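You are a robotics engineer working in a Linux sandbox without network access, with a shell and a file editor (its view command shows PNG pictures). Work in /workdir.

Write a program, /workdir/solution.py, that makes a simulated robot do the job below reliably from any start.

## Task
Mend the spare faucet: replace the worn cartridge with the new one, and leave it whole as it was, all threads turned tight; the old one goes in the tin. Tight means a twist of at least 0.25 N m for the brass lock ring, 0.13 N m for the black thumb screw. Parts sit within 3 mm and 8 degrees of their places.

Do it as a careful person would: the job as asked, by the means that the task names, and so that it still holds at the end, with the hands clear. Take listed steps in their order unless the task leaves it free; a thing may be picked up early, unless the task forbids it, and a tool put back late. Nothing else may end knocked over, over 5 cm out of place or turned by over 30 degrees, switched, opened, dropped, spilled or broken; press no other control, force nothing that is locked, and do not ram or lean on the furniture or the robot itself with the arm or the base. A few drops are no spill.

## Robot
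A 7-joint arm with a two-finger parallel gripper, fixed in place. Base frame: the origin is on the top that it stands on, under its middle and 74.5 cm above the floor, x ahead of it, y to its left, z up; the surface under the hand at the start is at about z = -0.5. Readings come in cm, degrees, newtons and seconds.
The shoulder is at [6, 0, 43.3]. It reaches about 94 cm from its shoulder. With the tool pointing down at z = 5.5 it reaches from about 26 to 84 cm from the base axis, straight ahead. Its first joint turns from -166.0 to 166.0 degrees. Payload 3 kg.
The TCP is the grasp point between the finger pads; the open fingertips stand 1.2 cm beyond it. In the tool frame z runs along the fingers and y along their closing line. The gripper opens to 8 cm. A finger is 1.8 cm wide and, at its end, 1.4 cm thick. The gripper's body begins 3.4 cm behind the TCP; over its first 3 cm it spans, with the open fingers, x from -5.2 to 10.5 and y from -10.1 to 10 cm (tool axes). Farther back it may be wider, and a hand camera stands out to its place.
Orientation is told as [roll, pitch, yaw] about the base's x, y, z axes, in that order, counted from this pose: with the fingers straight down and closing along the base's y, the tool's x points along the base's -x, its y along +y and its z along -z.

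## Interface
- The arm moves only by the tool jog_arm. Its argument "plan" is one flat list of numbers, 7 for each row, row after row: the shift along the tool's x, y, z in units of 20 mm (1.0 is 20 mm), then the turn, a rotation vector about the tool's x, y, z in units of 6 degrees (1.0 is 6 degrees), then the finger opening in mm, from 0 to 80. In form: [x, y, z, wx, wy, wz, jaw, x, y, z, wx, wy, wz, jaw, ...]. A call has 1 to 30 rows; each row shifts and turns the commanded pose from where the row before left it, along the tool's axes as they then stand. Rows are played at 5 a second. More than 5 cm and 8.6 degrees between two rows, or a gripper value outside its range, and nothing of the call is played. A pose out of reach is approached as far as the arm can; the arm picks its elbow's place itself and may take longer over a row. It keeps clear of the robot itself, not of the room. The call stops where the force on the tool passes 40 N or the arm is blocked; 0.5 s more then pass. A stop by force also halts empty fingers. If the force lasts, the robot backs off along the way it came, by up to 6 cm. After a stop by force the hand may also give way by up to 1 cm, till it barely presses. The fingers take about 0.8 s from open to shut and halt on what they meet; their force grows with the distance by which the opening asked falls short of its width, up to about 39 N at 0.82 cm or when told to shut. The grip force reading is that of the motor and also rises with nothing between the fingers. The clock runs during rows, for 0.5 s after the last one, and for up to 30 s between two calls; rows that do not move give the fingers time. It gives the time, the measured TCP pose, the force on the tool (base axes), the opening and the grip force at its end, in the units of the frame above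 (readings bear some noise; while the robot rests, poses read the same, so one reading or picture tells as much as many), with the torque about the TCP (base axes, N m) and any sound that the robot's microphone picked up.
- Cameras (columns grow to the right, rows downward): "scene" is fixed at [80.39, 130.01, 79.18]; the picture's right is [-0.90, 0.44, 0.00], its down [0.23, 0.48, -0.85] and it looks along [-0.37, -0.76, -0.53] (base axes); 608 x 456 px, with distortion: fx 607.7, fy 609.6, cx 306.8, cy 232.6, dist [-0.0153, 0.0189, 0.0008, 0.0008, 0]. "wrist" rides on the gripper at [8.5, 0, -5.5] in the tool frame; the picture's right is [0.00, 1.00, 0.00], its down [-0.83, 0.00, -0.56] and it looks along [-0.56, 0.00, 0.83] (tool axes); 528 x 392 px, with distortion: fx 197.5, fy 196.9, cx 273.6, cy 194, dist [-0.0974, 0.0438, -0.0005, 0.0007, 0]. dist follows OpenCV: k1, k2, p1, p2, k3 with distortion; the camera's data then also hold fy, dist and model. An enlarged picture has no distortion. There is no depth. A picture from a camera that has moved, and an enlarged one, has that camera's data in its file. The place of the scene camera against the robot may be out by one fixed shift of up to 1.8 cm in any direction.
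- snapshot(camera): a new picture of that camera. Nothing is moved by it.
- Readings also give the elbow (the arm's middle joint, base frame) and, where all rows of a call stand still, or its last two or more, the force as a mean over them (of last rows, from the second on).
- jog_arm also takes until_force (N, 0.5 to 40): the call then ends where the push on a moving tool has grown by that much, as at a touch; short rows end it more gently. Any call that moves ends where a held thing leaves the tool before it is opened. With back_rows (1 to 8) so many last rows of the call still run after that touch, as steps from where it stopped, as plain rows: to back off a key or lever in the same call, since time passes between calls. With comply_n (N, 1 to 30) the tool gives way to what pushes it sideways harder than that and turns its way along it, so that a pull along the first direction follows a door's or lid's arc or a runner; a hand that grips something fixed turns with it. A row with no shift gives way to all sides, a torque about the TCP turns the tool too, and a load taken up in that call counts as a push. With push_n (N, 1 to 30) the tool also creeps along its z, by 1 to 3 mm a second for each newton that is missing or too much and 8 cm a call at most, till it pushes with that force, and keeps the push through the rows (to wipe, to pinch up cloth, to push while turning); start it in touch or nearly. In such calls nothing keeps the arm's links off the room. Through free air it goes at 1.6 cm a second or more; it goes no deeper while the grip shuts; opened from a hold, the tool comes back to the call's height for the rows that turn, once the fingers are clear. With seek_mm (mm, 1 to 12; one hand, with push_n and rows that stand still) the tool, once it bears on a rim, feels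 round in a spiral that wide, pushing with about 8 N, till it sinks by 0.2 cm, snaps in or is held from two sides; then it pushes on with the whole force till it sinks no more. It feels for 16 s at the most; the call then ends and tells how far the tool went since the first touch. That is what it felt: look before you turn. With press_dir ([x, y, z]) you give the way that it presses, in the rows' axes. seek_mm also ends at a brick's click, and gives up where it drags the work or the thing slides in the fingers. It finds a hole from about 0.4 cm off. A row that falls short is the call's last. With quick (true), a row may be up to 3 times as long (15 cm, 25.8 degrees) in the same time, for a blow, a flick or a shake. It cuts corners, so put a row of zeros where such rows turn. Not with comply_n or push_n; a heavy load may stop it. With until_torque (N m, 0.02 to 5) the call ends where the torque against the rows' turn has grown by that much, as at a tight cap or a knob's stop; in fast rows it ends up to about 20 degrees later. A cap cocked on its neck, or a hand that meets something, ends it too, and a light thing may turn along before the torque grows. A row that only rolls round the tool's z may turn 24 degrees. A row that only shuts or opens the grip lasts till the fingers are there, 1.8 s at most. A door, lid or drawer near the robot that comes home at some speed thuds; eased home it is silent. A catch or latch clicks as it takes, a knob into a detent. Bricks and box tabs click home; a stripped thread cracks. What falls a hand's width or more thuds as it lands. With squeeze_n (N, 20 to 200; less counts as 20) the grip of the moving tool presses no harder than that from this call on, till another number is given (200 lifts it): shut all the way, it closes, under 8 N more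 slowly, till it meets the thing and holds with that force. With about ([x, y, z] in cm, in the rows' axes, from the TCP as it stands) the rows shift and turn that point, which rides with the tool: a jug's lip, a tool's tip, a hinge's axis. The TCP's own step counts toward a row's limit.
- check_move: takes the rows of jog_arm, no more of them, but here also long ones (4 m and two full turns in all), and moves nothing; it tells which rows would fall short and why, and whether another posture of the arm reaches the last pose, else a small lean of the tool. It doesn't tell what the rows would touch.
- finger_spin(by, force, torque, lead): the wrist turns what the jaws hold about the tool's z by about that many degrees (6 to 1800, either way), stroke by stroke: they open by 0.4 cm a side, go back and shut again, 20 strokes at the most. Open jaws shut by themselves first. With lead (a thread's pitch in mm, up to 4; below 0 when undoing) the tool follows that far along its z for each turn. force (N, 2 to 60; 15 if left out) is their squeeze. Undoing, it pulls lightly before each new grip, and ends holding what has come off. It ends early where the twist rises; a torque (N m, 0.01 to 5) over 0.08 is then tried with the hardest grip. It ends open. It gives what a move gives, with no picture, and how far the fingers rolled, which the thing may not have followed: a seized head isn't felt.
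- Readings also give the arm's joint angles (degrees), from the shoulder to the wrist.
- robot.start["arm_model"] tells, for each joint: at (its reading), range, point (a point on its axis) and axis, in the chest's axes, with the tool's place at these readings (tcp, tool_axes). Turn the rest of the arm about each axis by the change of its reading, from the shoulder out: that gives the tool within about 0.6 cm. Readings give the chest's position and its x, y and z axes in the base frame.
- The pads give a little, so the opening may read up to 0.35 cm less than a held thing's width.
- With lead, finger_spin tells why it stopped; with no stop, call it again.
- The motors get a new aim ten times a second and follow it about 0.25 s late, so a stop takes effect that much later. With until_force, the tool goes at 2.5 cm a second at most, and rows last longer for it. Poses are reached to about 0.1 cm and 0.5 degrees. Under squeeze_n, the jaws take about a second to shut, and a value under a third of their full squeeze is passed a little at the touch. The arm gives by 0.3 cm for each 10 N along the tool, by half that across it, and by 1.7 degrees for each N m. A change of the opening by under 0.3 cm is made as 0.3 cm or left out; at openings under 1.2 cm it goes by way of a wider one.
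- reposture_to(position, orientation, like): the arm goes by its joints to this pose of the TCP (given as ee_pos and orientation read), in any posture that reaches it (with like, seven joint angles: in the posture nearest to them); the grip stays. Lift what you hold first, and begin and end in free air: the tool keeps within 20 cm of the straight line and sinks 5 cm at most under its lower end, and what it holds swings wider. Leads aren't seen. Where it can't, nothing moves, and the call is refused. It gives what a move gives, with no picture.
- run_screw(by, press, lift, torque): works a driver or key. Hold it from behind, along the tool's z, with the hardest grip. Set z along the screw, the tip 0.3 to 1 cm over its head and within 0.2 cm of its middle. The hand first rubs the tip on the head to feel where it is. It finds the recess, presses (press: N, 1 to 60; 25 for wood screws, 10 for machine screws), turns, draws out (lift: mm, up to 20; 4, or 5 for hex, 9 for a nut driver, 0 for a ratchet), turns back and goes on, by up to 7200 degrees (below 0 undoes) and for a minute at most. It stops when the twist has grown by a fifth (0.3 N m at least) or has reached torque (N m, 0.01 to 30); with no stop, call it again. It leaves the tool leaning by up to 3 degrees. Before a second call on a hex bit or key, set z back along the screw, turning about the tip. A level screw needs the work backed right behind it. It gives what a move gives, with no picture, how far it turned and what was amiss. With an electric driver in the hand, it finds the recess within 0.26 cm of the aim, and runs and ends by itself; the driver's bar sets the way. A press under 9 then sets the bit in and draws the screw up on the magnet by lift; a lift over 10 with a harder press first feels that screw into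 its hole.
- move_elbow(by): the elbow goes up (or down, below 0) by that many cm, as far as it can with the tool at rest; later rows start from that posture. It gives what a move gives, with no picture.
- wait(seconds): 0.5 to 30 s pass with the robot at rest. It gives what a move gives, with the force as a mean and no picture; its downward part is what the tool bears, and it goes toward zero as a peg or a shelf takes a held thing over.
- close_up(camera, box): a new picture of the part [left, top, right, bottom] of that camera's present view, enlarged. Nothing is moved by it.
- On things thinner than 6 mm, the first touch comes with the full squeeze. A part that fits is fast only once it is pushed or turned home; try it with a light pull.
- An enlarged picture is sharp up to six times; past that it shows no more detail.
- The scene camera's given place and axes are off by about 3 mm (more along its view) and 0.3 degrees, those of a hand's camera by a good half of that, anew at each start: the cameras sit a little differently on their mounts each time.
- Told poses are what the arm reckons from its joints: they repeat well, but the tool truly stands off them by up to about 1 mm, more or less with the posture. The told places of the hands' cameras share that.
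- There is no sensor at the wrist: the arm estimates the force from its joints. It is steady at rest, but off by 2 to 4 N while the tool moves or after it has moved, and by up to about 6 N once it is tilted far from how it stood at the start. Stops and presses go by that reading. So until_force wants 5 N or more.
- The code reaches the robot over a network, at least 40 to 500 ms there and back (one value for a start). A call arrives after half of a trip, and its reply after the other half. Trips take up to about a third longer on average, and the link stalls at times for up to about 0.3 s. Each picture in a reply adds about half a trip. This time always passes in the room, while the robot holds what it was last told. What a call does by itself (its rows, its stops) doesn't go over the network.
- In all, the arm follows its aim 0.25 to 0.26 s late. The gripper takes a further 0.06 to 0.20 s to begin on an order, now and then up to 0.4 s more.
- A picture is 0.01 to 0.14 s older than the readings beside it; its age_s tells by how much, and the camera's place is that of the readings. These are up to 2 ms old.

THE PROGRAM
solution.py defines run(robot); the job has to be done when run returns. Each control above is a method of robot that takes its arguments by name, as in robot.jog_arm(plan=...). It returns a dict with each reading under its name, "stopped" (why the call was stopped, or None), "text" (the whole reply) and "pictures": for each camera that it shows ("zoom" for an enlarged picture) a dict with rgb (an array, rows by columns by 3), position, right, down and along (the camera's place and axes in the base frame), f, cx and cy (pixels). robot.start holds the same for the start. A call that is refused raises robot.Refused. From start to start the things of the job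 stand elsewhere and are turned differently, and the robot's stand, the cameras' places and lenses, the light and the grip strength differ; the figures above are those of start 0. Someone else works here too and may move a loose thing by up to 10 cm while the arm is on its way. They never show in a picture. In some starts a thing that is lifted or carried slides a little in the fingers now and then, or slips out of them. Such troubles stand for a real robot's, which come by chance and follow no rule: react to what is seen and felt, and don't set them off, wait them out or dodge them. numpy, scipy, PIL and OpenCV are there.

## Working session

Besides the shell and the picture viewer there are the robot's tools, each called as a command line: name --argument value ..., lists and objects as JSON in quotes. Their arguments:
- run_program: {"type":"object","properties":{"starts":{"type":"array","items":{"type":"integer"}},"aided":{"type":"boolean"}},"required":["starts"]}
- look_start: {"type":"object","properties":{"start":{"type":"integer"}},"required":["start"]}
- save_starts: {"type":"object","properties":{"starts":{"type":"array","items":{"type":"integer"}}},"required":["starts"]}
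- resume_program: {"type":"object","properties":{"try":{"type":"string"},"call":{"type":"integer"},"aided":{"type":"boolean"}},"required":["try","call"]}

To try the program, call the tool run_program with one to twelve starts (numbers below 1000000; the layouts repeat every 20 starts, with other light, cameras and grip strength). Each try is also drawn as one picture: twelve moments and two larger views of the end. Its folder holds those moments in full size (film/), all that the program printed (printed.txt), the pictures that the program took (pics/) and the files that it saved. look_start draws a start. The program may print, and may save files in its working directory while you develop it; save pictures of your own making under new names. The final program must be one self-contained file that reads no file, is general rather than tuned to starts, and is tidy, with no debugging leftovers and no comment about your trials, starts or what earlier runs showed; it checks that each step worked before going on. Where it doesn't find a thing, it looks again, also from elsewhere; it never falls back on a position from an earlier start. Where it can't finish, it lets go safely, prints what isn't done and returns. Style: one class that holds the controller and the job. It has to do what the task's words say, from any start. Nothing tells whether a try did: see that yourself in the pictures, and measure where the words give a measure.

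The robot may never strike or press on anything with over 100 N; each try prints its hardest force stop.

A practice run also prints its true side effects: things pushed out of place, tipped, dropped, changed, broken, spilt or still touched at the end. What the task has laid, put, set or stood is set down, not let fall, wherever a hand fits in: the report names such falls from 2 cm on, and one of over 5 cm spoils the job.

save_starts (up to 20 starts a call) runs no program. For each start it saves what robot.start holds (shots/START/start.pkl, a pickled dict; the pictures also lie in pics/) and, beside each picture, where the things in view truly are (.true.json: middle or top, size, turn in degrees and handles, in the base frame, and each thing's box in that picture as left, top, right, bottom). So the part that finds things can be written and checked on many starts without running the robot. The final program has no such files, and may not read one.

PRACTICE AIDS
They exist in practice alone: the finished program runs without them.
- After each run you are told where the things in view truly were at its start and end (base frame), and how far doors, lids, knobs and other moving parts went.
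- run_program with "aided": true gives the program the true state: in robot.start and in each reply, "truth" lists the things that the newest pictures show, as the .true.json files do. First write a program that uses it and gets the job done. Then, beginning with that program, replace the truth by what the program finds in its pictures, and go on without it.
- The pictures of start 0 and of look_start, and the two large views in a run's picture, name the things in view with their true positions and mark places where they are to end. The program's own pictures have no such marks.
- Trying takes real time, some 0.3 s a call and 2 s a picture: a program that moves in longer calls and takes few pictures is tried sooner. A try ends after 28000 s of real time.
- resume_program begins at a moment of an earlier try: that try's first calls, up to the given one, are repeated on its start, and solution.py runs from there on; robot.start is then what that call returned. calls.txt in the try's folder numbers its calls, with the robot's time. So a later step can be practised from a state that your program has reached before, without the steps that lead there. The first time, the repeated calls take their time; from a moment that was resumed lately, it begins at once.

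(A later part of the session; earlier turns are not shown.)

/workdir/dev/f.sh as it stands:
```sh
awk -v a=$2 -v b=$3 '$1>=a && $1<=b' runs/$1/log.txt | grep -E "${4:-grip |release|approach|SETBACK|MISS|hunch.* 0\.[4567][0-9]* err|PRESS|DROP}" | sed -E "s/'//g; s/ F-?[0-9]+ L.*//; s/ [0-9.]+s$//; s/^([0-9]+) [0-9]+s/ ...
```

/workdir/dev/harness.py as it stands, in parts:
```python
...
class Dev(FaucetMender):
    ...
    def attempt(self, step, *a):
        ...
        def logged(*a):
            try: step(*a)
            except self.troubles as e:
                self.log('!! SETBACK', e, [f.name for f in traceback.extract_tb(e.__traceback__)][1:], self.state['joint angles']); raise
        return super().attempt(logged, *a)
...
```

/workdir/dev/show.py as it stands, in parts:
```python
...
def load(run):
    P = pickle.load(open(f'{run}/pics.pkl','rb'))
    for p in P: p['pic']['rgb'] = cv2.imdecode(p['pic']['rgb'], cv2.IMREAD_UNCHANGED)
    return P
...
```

run_program --starts '[0,1,2,3,4,5,6,7,16,17,18,19]' --aided true

```text
start 0: the program ran to its end; ended at 2513 s after 1501 calls; force stops 0; side effects: bt nut on the floor; picture: runs/042_start0/film.png
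truly, at the start (base frame, cm): new cartridge middle [30.3, 18.6, 4.0], turned -57.0 degrees; tap lever middle [36.9, 33.5, 13.9], turned -138.0 degrees; chrome dome middle [39.1, 31.0, 10.9], turned -138.0 degrees; black thumb screw middle [39.1, 31.0, 14.4], turned -138.0 degrees; scrap top [48.4, 51.5, 0.9], turned -138.0 degrees; spare faucet middle [37.0, 33.3, 5.5], turned -138.0 degrees; tap parts board middle [35.6, 35.0, 0.0], turned -138.0 degrees; tin middle [48.4, 51.5, 1.8], turned -138.0 degrees
truly, at the end (base frame, cm): new cartridge middle [30.3, 18.6, 4.0], turned -57.0 degrees; tap lever middle [19.5, 30.7, 1.8], turned -93.0 degrees; chrome dome middle [24.3, 17.8, 3.1], turned -1.0 degrees; black thumb screw middle [22.9, 30.5, 2.4], turned -91.0 degrees; worn cartridge middle [39.1, 30.9, 10.4], turned -139.0 degrees; scrap top [48.4, 51.6, 0.9], turned -138.0 degrees; spare faucet middle [37.0, 33.3, 5.5], turned -139.0 degrees; tap parts board middle [35.6, 35.0, 0.0], turned -138.0 degrees; tin middle [48.4, 51.6, 1.8], turned -138.0 degrees; tap leaflet middle [51.2, 8.4, 13.4], turned -136.0 degrees

start 1: the program ran to its end; ended at 3008 s after 1501 calls; force stops 0; side effects: bt screw on the floor; picture: runs/042_start1/film.png
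truly, at the start (base frame, cm): new cartridge middle [21.2, 30.7, 3.5], turned -32.0 degrees; tap lever middle [21.1, 47.2, 13.1], turned -101.0 degrees; chrome dome middle [24.3, 46.5, 10.2], turned -101.0 degrees; black thumb screw middle [24.3, 46.5, 13.7], turned 116.0 degrees; scrap top [19.2, 69.1, 0.3], turned -101.0 degrees; spare faucet middle [21.2, 47.1, 4.9], turned -101.0 degrees; tap parts board middle [19.0, 47.6, -0.5], turned -101.0 degrees; tin middle [19.2, 69.1, 1.1], turned -101.0 degrees
truly, at the end (base frame, cm): new cartridge middle [24.4, 46.6, 9.7], turned -12.0 degrees; tap lever middle [21.2, 47.2, 12.9], turned -102.0 degrees; chrome dome middle [24.4, 46.5, 10.2], turned 13.0 degrees; black thumb screw middle [-44.9, 16.5, -73.8], turned -179.0 degrees; worn cartridge middle [19.2, 68.6, 3.8], turned -145.0 degrees; scrap top [19.2, 69.1, 0.3], turned -101.0 degrees; spare faucet middle [21.3, 47.2, 4.9], turned -102.0 degrees; tap parts board middle [19.0, 47.6, -0.5], turned -101.0 degrees; tap leaflet middle [46.1, 34.2, 13.0], turned -100.0 degrees; tin middle [19.2, 69.1, 1.1], turned -101.0 degrees

start 2: the program ran to its end; ended at 1948 s after 1487 calls; force stops 0; side effects: none; picture: runs/042_start2/film.png
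truly, at the start (base frame, cm): new cartridge middle [51.4, 17.1, 3.8], turned 82.0 degrees; tap lever middle [54.6, 31.7, 13.1], turned -141.0 degrees; chrome dome middle [56.6, 29.2, 10.3], turned -141.0 degrees; black thumb screw middle [56.6, 29.2, 13.6], turned -141.0 degrees; scrap top [67.7, 49.6, 0.8], turned -141.0 degrees; tap leaflet middle [69.7, 10.2, 13.1], turned -140.0 degrees
truly, at the end (base frame, cm): new cartridge middle [51.4, 17.1, 3.8], turned 82.0 degrees; tap lever middle [38.0, 27.9, 1.7], turned 173.0 degrees; brass lock ring middle [52.9, 48.2, 1.2], turned 149.0 degrees; chrome dome middle [27.6, 24.7, 1.8], turned -141.0 degrees; black thumb screw middle [37.6, 24.8, 2.2], turned -172.0 degrees; worn cartridge middle [34.0, 17.1, 3.8], turned -6.0 degrees; scrap top [67.6, 49.6, 0.8], turned -141.0 degrees; spare faucet middle [54.8, 31.4, 5.2], turned -142.0 degrees; tap parts board middle [53.4, 33.3, 0.0], turned -141.0 degrees; tap leaflet middle [69.7, 10.2, 13.1], turned -140.0 degrees
Not done (no clear way within reach): put the worn cartridge in the tin; fit the new cartridge; fit the lock ring; tighten the lock ring; fit the dome; fit the lever; fit the thumb screw; tighten the thumb screw

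start 3: the program ran to its end; ended at 1309 s after 758 calls; force stops 0; side effects: none; picture: runs/042_start3/film.png
truly, at the start (base frame, cm): new cartridge middle [25.8, 16.5, 3.7], turned -78.0 degrees; tap lever middle [43.5, 32.7, 13.3], turned -141.0 degrees; chrome dome middle [45.5, 30.2, 10.4], turned -141.0 degrees; black thumb screw middle [45.5, 30.2, 13.8], turned -36.0 degrees; scrap top [55.4, 50.1, 0.7], turned -141.0 degrees; spare faucet middle [43.6, 32.6, 5.2], turned -141.0 degrees; tap parts board middle [42.2, 34.3, -0.2], turned -141.0 degrees
truly, at the end (base frame, cm): new cartridge middle [45.6, 30.3, 9.9], turned -52.0 degrees; tap lever middle [43.6, 32.8, 13.1], turned -142.0 degrees; brass lock ring middle [45.6, 30.2, 10.0], turned 71.0 degrees; chrome dome middle [45.6, 30.2, 10.4], turned -129.0 degrees; black thumb screw middle [45.6, 30.2, 14.1], turned 161.0 degrees; worn cartridge middle [55.5, 50.3, 4.1], turned -95.0 degrees; scrap top [55.4, 50.1, 0.7], turned -141.0 degrees; spare faucet middle [43.7, 32.6, 5.2], turned -142.0 degrees; tap parts board middle [42.2, 34.4, -0.2], turned -141.0 degrees; tap leaflet middle [58.8, 7.6, 12.7], turned -131.0 degrees; tin middle [55.4, 50.1, 1.6], turned -141.0 degrees

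start 4: the program ran to its end; ended at 1233 s after 764 calls; force stops 0; side effects: none; picture: runs/042_start4/film.png
truly, at the start (base frame, cm): new cartridge middle [32.4, 30.0, 4.1], turned -84.0 degrees; tap lever middle [42.3, 45.1, 13.4], turned -128.0 degrees; chrome dome middle [44.8, 43.1, 10.7], turned -128.0 degrees; black thumb screw middle [44.8, 43.1, 14.1], turned -108.0 degrees; scrap top [50.3, 64.8, 1.1], turned -128.0 degrees
truly, at the end (base frame, cm): new cartridge middle [44.9, 42.9, 10.2], turned 140.0 degrees; tap lever middle [42.5, 45.0, 13.4], turned -130.0 degrees; brass lock ring middle [44.9, 42.9, 10.3], turned 125.0 degrees; chrome dome middle [44.9, 42.9, 10.7], turned -57.0 degrees; black thumb screw middle [44.9, 42.9, 14.3], turned 97.0 degrees; worn cartridge middle [48.7, 62.8, 4.6], turned -83.0 degrees; scrap top [50.3, 64.8, 1.1], turned -128.0 degrees; spare faucet middle [42.6, 44.8, 5.6], turned -130.0 degrees; tap parts board middle [40.7, 46.4, 0.3], turned -128.0 degrees; tap leaflet middle [64.8, 29.3, 13.9], turned -129.0 degrees; tin middle [50.3, 64.8, 2.0], turned -128.0 degrees

start 5: the program ran to its end; ended at 1768 s after 1055 calls; force stops 0; side effects: none; picture: runs/042_start5/film.png
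truly, at the start (base frame, cm): new cartridge middle [28.8, 1.2, 3.9], turned -175.0 degrees; tap lever middle [51.8, 4.6, 13.8], turned -176.0 degrees; chrome dome middle [52.0, 1.2, 10.9], turned -176.0 degrees; black thumb screw middle [52.0, 1.2, 14.5], turned 177.0 degrees; scrap top [71.6, 11.8, 0.6], turned -176.0 degrees; tap parts board middle [51.6, 6.6, -0.2], turned -176.0 degrees; spare faucet middle [51.8, 4.5, 5.4], turned -176.0 degrees
truly, at the end (base frame, cm): new cartridge middle [52.1, 1.2, 10.3], turned 93.0 degrees; tap lever middle [51.9, 4.6, 13.7], turned -177.0 degrees; brass lock ring middle [52.0, 1.2, 10.5], turned -131.0 degrees; chrome dome middle [52.0, 1.2, 10.9], turned -174.0 degrees; black thumb screw middle [52.0, 1.2, 14.7], turned 31.0 degrees; worn cartridge middle [71.7, 11.7, 4.3], turned 180.0 degrees; scrap top [71.7, 11.8, 0.6], turned -176.0 degrees; spare faucet middle [51.8, 4.4, 5.4], turned -176.0 degrees; tap parts board middle [51.7, 6.6, -0.2], turned -176.0 degrees; tap leaflet middle [55.1, -26.1, 13.3], turned -165.0 degrees; tin middle [71.7, 11.8, 1.5], turned -176.0 degrees

start 6: the program ran to its end; ended at 1372 s after 789 calls; force stops 0; side effects: bt lever was dropped, not set down; bt nut was dropped, not set down; picture: runs/042_start6/film.png
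truly, at the start (base frame, cm): new cartridge middle [30.3, 30.7, 3.3], turned 91.0 degrees; tap lever middle [35.4, 40.3, 12.5], turned -125.0 degrees; chrome dome middle [38.0, 38.4, 9.8], turned -125.0 degrees; black thumb screw middle [38.0, 38.4, 13.2], turned 169.0 degrees; scrap top [42.5, 60.8, 0.3], turned -125.0 degrees; spare faucet middle [35.6, 40.2, 4.7], turned -125.0 degrees; tap parts board middle [33.7, 41.5, -0.5], turned -125.0 degrees
truly, at the end (base frame, cm): new cartridge middle [38.1, 38.5, 9.3], turned 54.0 degrees; tap lever middle [35.5, 40.4, 12.4], turned -126.0 degrees; brass lock ring middle [38.0, 38.5, 9.4], turned -53.0 degrees; chrome dome middle [38.0, 38.5, 9.8], turned -120.0 degrees; black thumb screw middle [38.0, 38.5, 13.4], turned 97.0 degrees; worn cartridge middle [42.6, 61.0, 3.7], turned -79.0 degrees; scrap top [42.5, 60.9, 0.3], turned -125.0 degrees; spare faucet middle [35.6, 40.2, 4.7], turned -126.0 degrees; tap parts board middle [33.7, 41.5, -0.5], turned -125.0 degrees; tap leaflet middle [57.7, 21.1, 11.8], turned -127.0 degrees; tin middle [42.5, 60.9, 1.2], turned -125.0 degrees

start 7: the program ran to its end; ended at 2706 s after 1501 calls; force stops 0; side effects: none; picture: runs/042_start7/film.png
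truly, at the start (base frame, cm): new cartridge middle [42.2, 12.8, 4.3], turned 106.0 degrees; tap lever middle [50.6, 25.5, 13.9], turned -143.0 degrees; chrome dome middle [52.6, 22.9, 11.1], turned -143.0 degrees; black thumb screw middle [52.6, 22.9, 14.6], turned 8.0 degrees; scrap top [63.1, 42.0, 1.2], turned -143.0 degrees; spare faucet middle [50.7, 25.4, 5.8], turned -143.0 degrees; tap parts board middle [49.4, 27.1, 0.3], turned -143.0 degrees
truly, at the end (base frame, cm): new cartridge middle [42.2, 12.8, 4.3], turned 106.0 degrees; tap lever middle [34.3, 25.2, 2.2], turned 171.0 degrees; brass lock ring middle [51.4, 35.0, 1.6], turned 112.0 degrees; chrome dome middle [26.6, 22.0, 2.2], turned 172.0 degrees; black thumb screw middle [33.8, 21.9, 2.7], turned -27.0 degrees; worn cartridge middle [31.6, 15.6, 2.4], turned 127.0 degrees; scrap top [63.1, 42.0, 1.2], turned -143.0 degrees; spare faucet middle [50.7, 25.3, 5.8], turned -144.0 degrees; tap parts board middle [49.4, 27.1, 0.3], turned -143.0 degrees; tap leaflet middle [67.6, 2.3, 13.1], turned -155.0 degrees; tin middle [63.1, 42.0, 2.0], turned -143.0 degrees

start 16: the program ran to its end; ended at 1957 s after 1074 calls; force stops 0; side effects: none; picture: runs/042_start16/film.png
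truly, at the start (base frame, cm): new cartridge middle [35.9, 17.4, 3.9], turned 116.0 degrees; tap lever middle [48.7, 34.4, 13.6], turned -132.0 degrees; chrome dome middle [51.1, 32.2, 10.7], turned -132.0 degrees; black thumb screw middle [51.1, 32.2, 14.2], turned 2.0 degrees; scrap top [57.9, 53.7, 0.7], turned -132.0 degrees; spare faucet middle [48.8, 34.3, 5.4], turned -132.0 degrees; tap parts board middle [47.1, 35.8, -0.1], turned -132.0 degrees; tin middle [57.9, 53.7, 1.7], turned -132.0 degrees
truly, at the end (base frame, cm): new cartridge middle [51.2, 32.2, 10.1], turned 47.0 degrees; tap lever middle [48.8, 34.5, 13.4], turned -133.0 degrees; brass lock ring middle [51.2, 32.1, 10.3], turned 175.0 degrees; chrome dome middle [51.2, 32.1, 10.7], turned -136.0 degrees; black thumb screw middle [51.2, 32.1, 14.4], turned -133.0 degrees; worn cartridge middle [57.9, 53.6, 4.3], turned -85.0 degrees; scrap top [58.0, 53.7, 0.7], turned -132.0 degrees; spare faucet middle [48.9, 34.3, 5.4], turned -133.0 degrees; tap parts board middle [47.2, 35.8, -0.1], turned -132.0 degrees; tap leaflet middle [71.1, 13.5, 13.7], turned -141.0 degrees; tin middle [58.0, 53.7, 1.7], turned -132.0 degrees

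start 17: the program ran to its end; ended at 1246 s after 758 calls; force stops 0; side effects: none; picture: runs/042_start17/film.png
truly, at the start (base frame, cm): new cartridge middle [45.5, 23.4, 3.5], turned 94.0 degrees; tap lever middle [55.2, 26.4, 12.9], turned -147.0 degrees; chrome dome middle [57.0, 23.7, 10.1], turned -147.0 degrees; black thumb screw middle [57.0, 23.7, 13.6], turned -128.0 degrees; scrap top [69.2, 42.5, 0.4], turned -147.0 degrees; spare faucet middle [55.3, 26.3, 4.9], turned -147.0 degrees; tap parts board middle [54.2, 28.1, -0.4], turned -147.0 degrees
truly, at the end (base frame, cm): new cartridge middle [57.1, 23.7, 9.6], turned 123.0 degrees; tap lever middle [55.3, 26.4, 12.9], turned -147.0 degrees; brass lock ring middle [57.0, 23.6, 9.8], turned 91.0 degrees; chrome dome middle [57.0, 23.6, 10.1], turned -147.0 degrees; black thumb screw middle [57.0, 23.6, 13.8], turned -65.0 degrees; worn cartridge middle [69.2, 42.5, 3.9], turned -101.0 degrees; scrap top [69.2, 42.5, 0.4], turned -147.0 degrees; spare faucet middle [55.3, 26.2, 4.9], turned -147.0 degrees; tap parts board middle [54.1, 28.0, -0.4], turned -147.0 degrees; tap leaflet middle [71.9, 1.8, 12.6], turned -139.0 degrees; tin middle [69.2, 42.5, 1.3], turned -147.0 degrees

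start 18: the program ran to its end; ended at 1247 s after 595 calls; force stops 0; side effects: none; picture: runs/042_start18/film.png
truly, at the start (base frame, cm): new cartridge middle [42.4, 3.1, 3.6], turned 171.0 degrees; tap lever middle [56.0, 13.5, 13.1], turned -166.0 degrees; chrome dome middle [56.8, 10.4, 10.2], turned -166.0 degrees; black thumb screw middle [56.8, 10.4, 13.6], turned -166.0 degrees; scrap top [74.8, 24.2, 0.4], turned -166.0 degrees; spare faucet middle [56.1, 13.4, 5.0], turned -166.0 degrees; tap parts board middle [55.6, 15.5, -0.4], turned -166.0 degrees
truly, at the end (base frame, cm): new cartridge middle [45.7, -0.3, 1.7], turned 147.0 degrees; tap lever middle [37.6, 19.0, 1.4], turned -124.0 degrees; brass lock ring middle [44.5, 22.4, 0.9], turned -106.0 degrees; chrome dome middle [60.5, 26.4, 1.4], turned 148.0 degrees; black thumb screw middle [40.3, 17.2, 1.9], turned 162.0 degrees; worn cartridge middle [74.7, 24.2, 3.9], turned -121.0 degrees; scrap top [74.8, 24.2, 0.4], turned -166.0 degrees; spare faucet middle [56.1, 13.3, 5.0], turned -167.0 degrees; tap leaflet middle [55.0, -12.9, 13.2], turned -165.0 degrees; tap parts board middle [55.6, 15.5, -0.4], turned -166.0 degrees; tin middle [74.8, 24.2, 1.3], turned -166.0 degrees
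Not done (the hand cannot get at the new part): fit the new cartridge; fit the lock ring; tighten the lock ring; fit the dome; fit the lever; fit the thumb screw; tighten the thumb screw

start 19: the program ran to its end; ended at 1464 s after 829 calls; force stops 0; side effects: none; picture: runs/042_start19/film.png
truly, at the start (base frame, cm): new cartridge middle [44.5, 25.9, 3.6], turned 103.0 degrees; tap lever middle [49.1, 40.6, 13.3], turned -133.0 degrees; chrome dome middle [51.5, 38.4, 10.3], turned -133.0 degrees; black thumb screw middle [51.5, 38.4, 13.8], turned -68.0 degrees; scrap top [58.6, 59.5, 0.5], turned -133.0 degrees
truly, at the end (base frame, cm): new cartridge middle [51.6, 38.3, 9.8], turned 45.0 degrees; tap lever middle [49.3, 40.6, 13.1], turned -135.0 degrees; brass lock ring middle [51.6, 38.3, 10.0], turned -78.0 degrees; chrome dome middle [51.6, 38.3, 10.3], turned 141.0 degrees; black thumb screw middle [51.6, 38.3, 14.1], turned -150.0 degrees; worn cartridge middle [56.8, 57.7, 4.0], turned -45.0 degrees; scrap top [58.6, 59.5, 0.5], turned -133.0 degrees; spare faucet middle [49.3, 40.4, 5.1], turned -134.0 degrees; tap parts board middle [47.6, 42.1, -0.4], turned -133.0 degrees; tap leaflet middle [69.7, 22.2, 12.4], turned -132.0 degrees; tin middle [58.6, 59.5, 1.4], turned -133.0 degrees
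```

```bash
cd /workdir; grep -c DROP runs/042*/log.txt | tr '\n' ' '; echo; grep -H "SETBACK" runs/042*/log.txt | grep -v "a part slipped" | sed -E "s/'//g; s/runs.042_//; s/.log.txt//; s/!! SETBACK//" | cut -c1-130; echo "## 2"; bash dev/f.sh 042_start2 380 800 "" 110| head -30; echo "## 7"; bash dev/f.sh 042_start7 300 700 "" 110 | head -24
```

```text
runs/042_start0/log.txt:3 runs/042_start1/log.txt:4 runs/042_start16/log.txt:3 runs/042_start17/log.txt:2 runs/042_start18/log.txt:2 runs/042_start19/log.txt:5 runs/042_start2/log.txt:3 runs/042_start3/log.txt:4 runs/042_start4/log.txt:5 runs/042_start5/log.txt:6 runs/042_start6/log.txt:5 runs/042_start7/log.txt:4 
start0:769 1322s  the ring part is nowhere to be seen [remove, recover, find, search] [55.2, -12.3, 7.5, 159.3, 3.2, 32.8, 67.8]
start0:985 1673s  the ring part is nowhere to be seen [remove, recover, find, search] [48.0, -12.6, 14.9, 159.3, 5.6, 33.0, 66.1]
start0:1187 1995s  the ring part is nowhere to be seen [remove, recover, find, search] [81.6, -12.5, -14.8, 159.1, -5.9, 33.2, -15
start0:1390 2325s  the ring part is nowhere to be seen [remove, recover, find, search] [53.9, -12.6, 15.0, 159.2, 5.9, 33.1, 65.9]
start1:934 1911s  the faucet is nowhere to be seen [fit, insert, reach, find] [64.6, 37.4, 13.7, 89.6, -10.1, 54.4, -154.5]
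start1:1201 2431s  the screw part is nowhere to be seen [fit, recover, find, search] [99.6, -11.8, -17.7, 159.4, -6.3, 32.0, -155.
start1:1391 2795s  the screw part is nowhere to be seen [fit, recover, find, search] [98.8, -11.8, -16.9, 159.4, -5.9, 32.0, -155.
start18:422 898s  the hand cannot get at the new part [fit, take, neighbour] [20.6, -10.2, -10.5, 157.9, -3.4, 32.1, -157.4]
start18:464 985s  the hand cannot get at the new part [fit, take, neighbour] [-2.6, -10.6, 14.3, 158.2, 4.8, 32.0, 66.3]
start18:508 1073s  the hand cannot get at the new part [fit, take, neighbour] [13.4, -10.5, -2.9, 158.3, -1.1, 32.1, -159.4]
start18:551 1159s  the hand cannot get at the new part [fit, take, neighbour] [2.6, -10.4, 8.6, 158.1, 3.0, 32.0, 68.1]
start18:593 1245s  the hand cannot get at the new part [fit, take, neighbour] [25.4, -10.7, -15.7, 158.2, -5.8, 32.4, -155.7]
start2:894 1538s  no clear way within reach [discard, set_down, approach, approach] [19.7, 34.1, 21.9, 138.6, 127.4, -15.2, -129.1
start2:1038 1633s  no clear way within reach [discard, set_down, approach, approach] [23.0, 33.7, 22.9, 140.6, 121.8, -14.8, -163.
start2:1181 1724s  no clear way within reach [discard, set_down, approach, approach] [23.5, 33.9, 16.9, 136.8, 137.6, -14.1, -139.
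start2:1328 1813s  no clear way within reach [discard, set_down, approach, approach] [27.5, 33.7, 16.3, 137.0, 138.6, -13.7, -135.
start2:1471 1906s  no clear way within reach [discard, set_down, approach, approach] [19.6, 33.8, 22.7, 140.0, 122.6, -14.9, -167.
start7:898 1624s  the worn part cannot be gripped from its top [discard, take] [30.1, -12.8, -2.5, 159.2, -1.4, 33.5, -158.7]
start7:1391 2499s  the worn part cannot be gripped from its top [discard, take] [31.2, -12.8, -3.7, 159.2, -1.7, 33.5, -158.5]
## 2
380 hunch 58 ring room 0.669 err [ 0.07 -0.08 0.34] tilt 0.0/0
384 approach 52 wrist -37 lean 0 gap [2.96] at [-5.29 0.09] r 58
388 grip worn 0.907 46.1 [0.03 0.05 0.03] [-0.4, -1.0, 0.1] -142.0
394 DROP worn [ 1.64 -15.1 17.98]
394 !! SETBACK a part slipped out of the fingers [discard, set_down, approach, approach, travel, play] [38.2, 
515 hunch 87 worn room 0.405 err [ 0.06 -0.11 0.32] tilt 91.0/90 yaw -0.2
607 hunch 108 worn room 0.403 err [ 0.08 -0.12 0.32] tilt 91.2/90 yaw 0.1
659 hunch 120 worn room 0.417 err [ 0.06 -0.12 0.3 ] tilt 90.3/90 yaw 0.0
721 approach 1728 wrist 14 lean 30 gap [0.36] at [ 2.08 -10.44] r 68
725 grip worn 3.17 45.2 [ 0.02 -0.01 0.01] [-3.7, -0.5, -2.8] -174.0
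731 approach 184 wrist -34 lean 29 gap [1.62] at [-2.61 25.8 ] r 33
735 release worn room dz -0.059 [-1.4, -1.1, -2.7] tilt 89
779 hunch 146 worn room 0.606 err [ 0.04 -0.02 0.38] tilt 91.2/90 yaw -0.2
786 approach 1728 wrist -34 lean 51 gap [0.48] at [-2.66 25.4 ] r 33
790 grip worn 3.263 45.7 [ 0.01 -0. 0.13] [-1.9, 0.6, -2.6] 129.0
## 7
332 approach 468 wrist 5 lean 0 gap [1.23] at [-5.29 0.05] r 52
336 grip ring 4.523 36.0 [-0. -0.01 0.12] [-1.2, 1.1, 1.4] 142.0
343 DROP ring [ 9.43 -8.51 15.9 ]
343 !! SETBACK a part slipped out of the fingers [remove, park, set_down, approach, approach, travel, play] [3
383 hunch 61 ring room 0.659 err [-0. 0.09 0.19] tilt 0.0/0
387 approach 52 wrist -35 lean 0 gap [2.9] at [-5.36 0.08] r 52
391 grip worn 0.935 36.1 [-0.03 0.03 0. ] [0.6, 0.5, 0.9] -144.0
397 DROP worn [ 2.64 -17.52 18.23]
397 !! SETBACK a part slipped out of the fingers [discard, set_down, approach, approach, travel, play] [34.8, 
450 hunch 75 worn room 0.678 err [0.12 0.25 0.17] tilt 88.9/88 yaw -3.0
460 approach 1728 wrist -18 lean 16 gap [0.44] at [-7.15 -9.47] r 62
464 grip worn 3.186 36.5 [-0.08 0.03 -0.13] [-0.8, 1.1, -0.2] -34.0
470 approach 56 wrist -38 lean 16 gap [0.96] at [-0.59 10.33] r 41
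474 release worn room dz -0.073 [-1.4, -0.3, -0.3] tilt 89
515 hunch 89 worn room 0.649 err [0.12 0.16 0.17] tilt 90.8/90 yaw -0.3
521 approach 1728 wrist -38 lean 4 gap [0.32] at [-0.66 10.4 ] r 41
525 grip worn 3.186 35.8 [-0.11 0.02 -0.07] [-0.9, -0.3, -0.3] -53.0
534 approach 56 wrist 144 lean 5 gap [1.87] at [-0.55 20.31] r 31
538 release worn room dz -0.105 [0.1, -0.5, 0.4] tilt 90
582 hunch 102 worn room 0.693 err [-0.07 0.04 0.18] tilt 90.7/90 yaw -0.1
588 approach 1728 wrist -36 lean 11 gap [0.71] at [-0.6 19.99] r 31
592 grip worn 3.186 35.6 [0.11 0.01 0.14] [-1.4, 0.2, 0.1] 127.0
598 approach 56 wrist -36 lean 10 gap [2.23] at [-0.59 22.28] r 29
602 release worn room dz -0.071 [-0.5, 0.4, 0.9] tilt 90
```

```bash
cd /workdir && bash dev/f.sh 042_start1 800 1000 "grip |release|approach|SETBACK|MISS|DROP|MOVED|faucet room" 120 | cut -c1-120 | awk 'NR<=12 || NR>30' | head -30; python3 - <<'E'
import pickle
J=pickle.load(open('/workdir/runs/042_start2/joints.pkl','rb'))
k=[i for i,j in enumerate(J) if abs(j[2][4])>80][0]
for j in J[k-3:k+6]: print(j[0],j[1],j[2],j[4],j[5])
E
bash dev/f.sh 042_start2 790 860; grep -H "MISS" runs/042*/log.txt | grep -v start1/ | cut -c10-130
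```

```text
821 approach 468 wrist -54 lean 0 gap [1.91] at [ 6.37 12.82] r 36
825 grip dome 5.109 43.9 [ 0.01 0.02 -0.15] [0.2, 1.0, 2.3] -30.0
830 approach 18 wrist 5 lean 0 gap [0.86] at [-5.33 -0.12] r 50
831 see #142 faucet room 0.634 err [ 0.05 -0.04 0.02] tilt 0.0/0 yaw -1.0 
837 release dome faucet dz 0.117 [-1.1, -1.5, 3.9] tilt 0
844 approach 36 wrist 4 lean 0 gap [2.95] at [-5.39 -0.02] r 50
852 approach 144 wrist 39 lean 10 gap [0.63] at [8.79 8.66] r 41
856 grip lever 2.092 44.0 [0.07 0.03 0.08] [0.6, -0.2, 2.1] -100.0
862 MISS #147 faucet room 0.261 err [ 0.04 -0.03 0.02] tilt 0.0/0 yaw -0.2 
868 MISS #149 faucet room 0.062 err [-13.03 -16.95 0.03] tilt 0.0/0 yaw -3.1 
869 MISS #150 faucet room 0.094 err [-10.5 -21.19 0.02] tilt 0.0/0 yaw 163.3 
874 MISS #152 faucet room 0.08 err [-0.06 10.56 -0. ] tilt 0.0/0 yaw 125.4 
954 approach 39 wrist 1 lean 0 gap [0.39] at [ 3.28 18.59] r 31
958 grip lever 3.621 43.8 [-0.01 -0.03 -0.04] [0.0, 0.1, 1.6] -146.0
965 see #183 faucet room 0.68 err [ 0.03 -0.04 0.02] tilt 0.0/0 yaw 0.0 
972 release lever faucet dz -0.032 [-0.5, 0.1, 1.1] tilt 1
808 jog_arm [5.1, 41.3, 15.1, 136.1, 10.1, 40.4, -163.8] [34.5, 17.01, 3.24] [-0.1, -39.7, 173.8]
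809 jog_arm [3.2, 33.3, 17.3, 139.8, 10.9, 44.5, -163.2] [34.47, 16.97, 7.74] [-0.2, -39.6, 173.8]
811 jog_arm [3.2, 33.4, 17.3, 139.7, 10.9, 44.6, -163.2] [34.47, 16.97, 7.7] [-0.1, -39.7, 173.8]
813 jog_arm [-0.5, 36.9, 43.4, 144.3, 104.6, -25.6, -126.9] [34.22, 17.09, 10.5] [-0.4, 0.0, 57.2]
814 reposture_to [4.9, 34.9, 37.4, 142.1, 113.1, -22.1, -135.0] [34.33, 17.12, 10.42] [0.1, 0.1, 57.4]
815 reposture_to [7.7, 34.0, 34.5, 141.2, 117.3, -20.8, -138.8] [34.33, 17.12, 10.44] [0.1, 0.1, 57.4]
816 reposture_to [9.8, 33.4, 32.1, 140.4, 120.9, -19.9, -142.3] [34.34, 17.12, 10.45] [0.1, 0.1, 57.4]
817 reposture_to [12.2, 32.8, 29.3, 139.6, 125.2, -18.9, -146.6] [34.33, 17.1, 10.44] [0.1, 0.1, 57.4]
818 reposture_to [12.1, 32.9, 29.4, 139.5, 125.1, -18.9, -146.6] [34.34, 17.11, 10.44] [0.1, 0.1, 57.4]
790 grip worn 3.263 45.7 [ 0.01 -0. 0.13] [-1.9, 0.6, -2.6] 129.0
802 approach 184 wrist 98 lean 39 gap [0.74] at [-1. 24.92] r 33
806 release worn room dz -0.25 [-1.9, -1.2, -1.5] tilt 1
819 approach 52 wrist -19 lean 0 gap [2.96] at [-0.85 25. ] r 33
824 approach 52 wrist -34 lean 0 gap [2.96] at [-0.74 25.28] r 33
828 grip worn 0.907 46.0 [0. 0.01 0.03] [-1.1, -1.8, -0.3] -52.0
start17/log.txt:375 636s MISS #62 new hand 0.242 err [-0.07 -0.18  1.13] tilt 3.6/1 yaw 0.1 chg [ 0.13 -0.02  0.52] [ 0.2
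start17/log.txt:491 825s MISS #87 ring room 0.027 err [-0.92  1.01  0.05] tilt 0.0/0  0.6s
start19/log.txt:589 1034s MISS #88 dome room 0.031 err [ 0.99 -4.78 -0.03] tilt 0.0/0  0.6s
start3/log.txt:461 824s MISS #72 ring room 0.025 err [8.38 0.67 0.03] tilt 0.0/0  0.5s
start5/log.txt:734 1284s MISS #134 ring room 0.03 err [ 1.58 -4.12  0.04] tilt 0.0/0  0.6s
```

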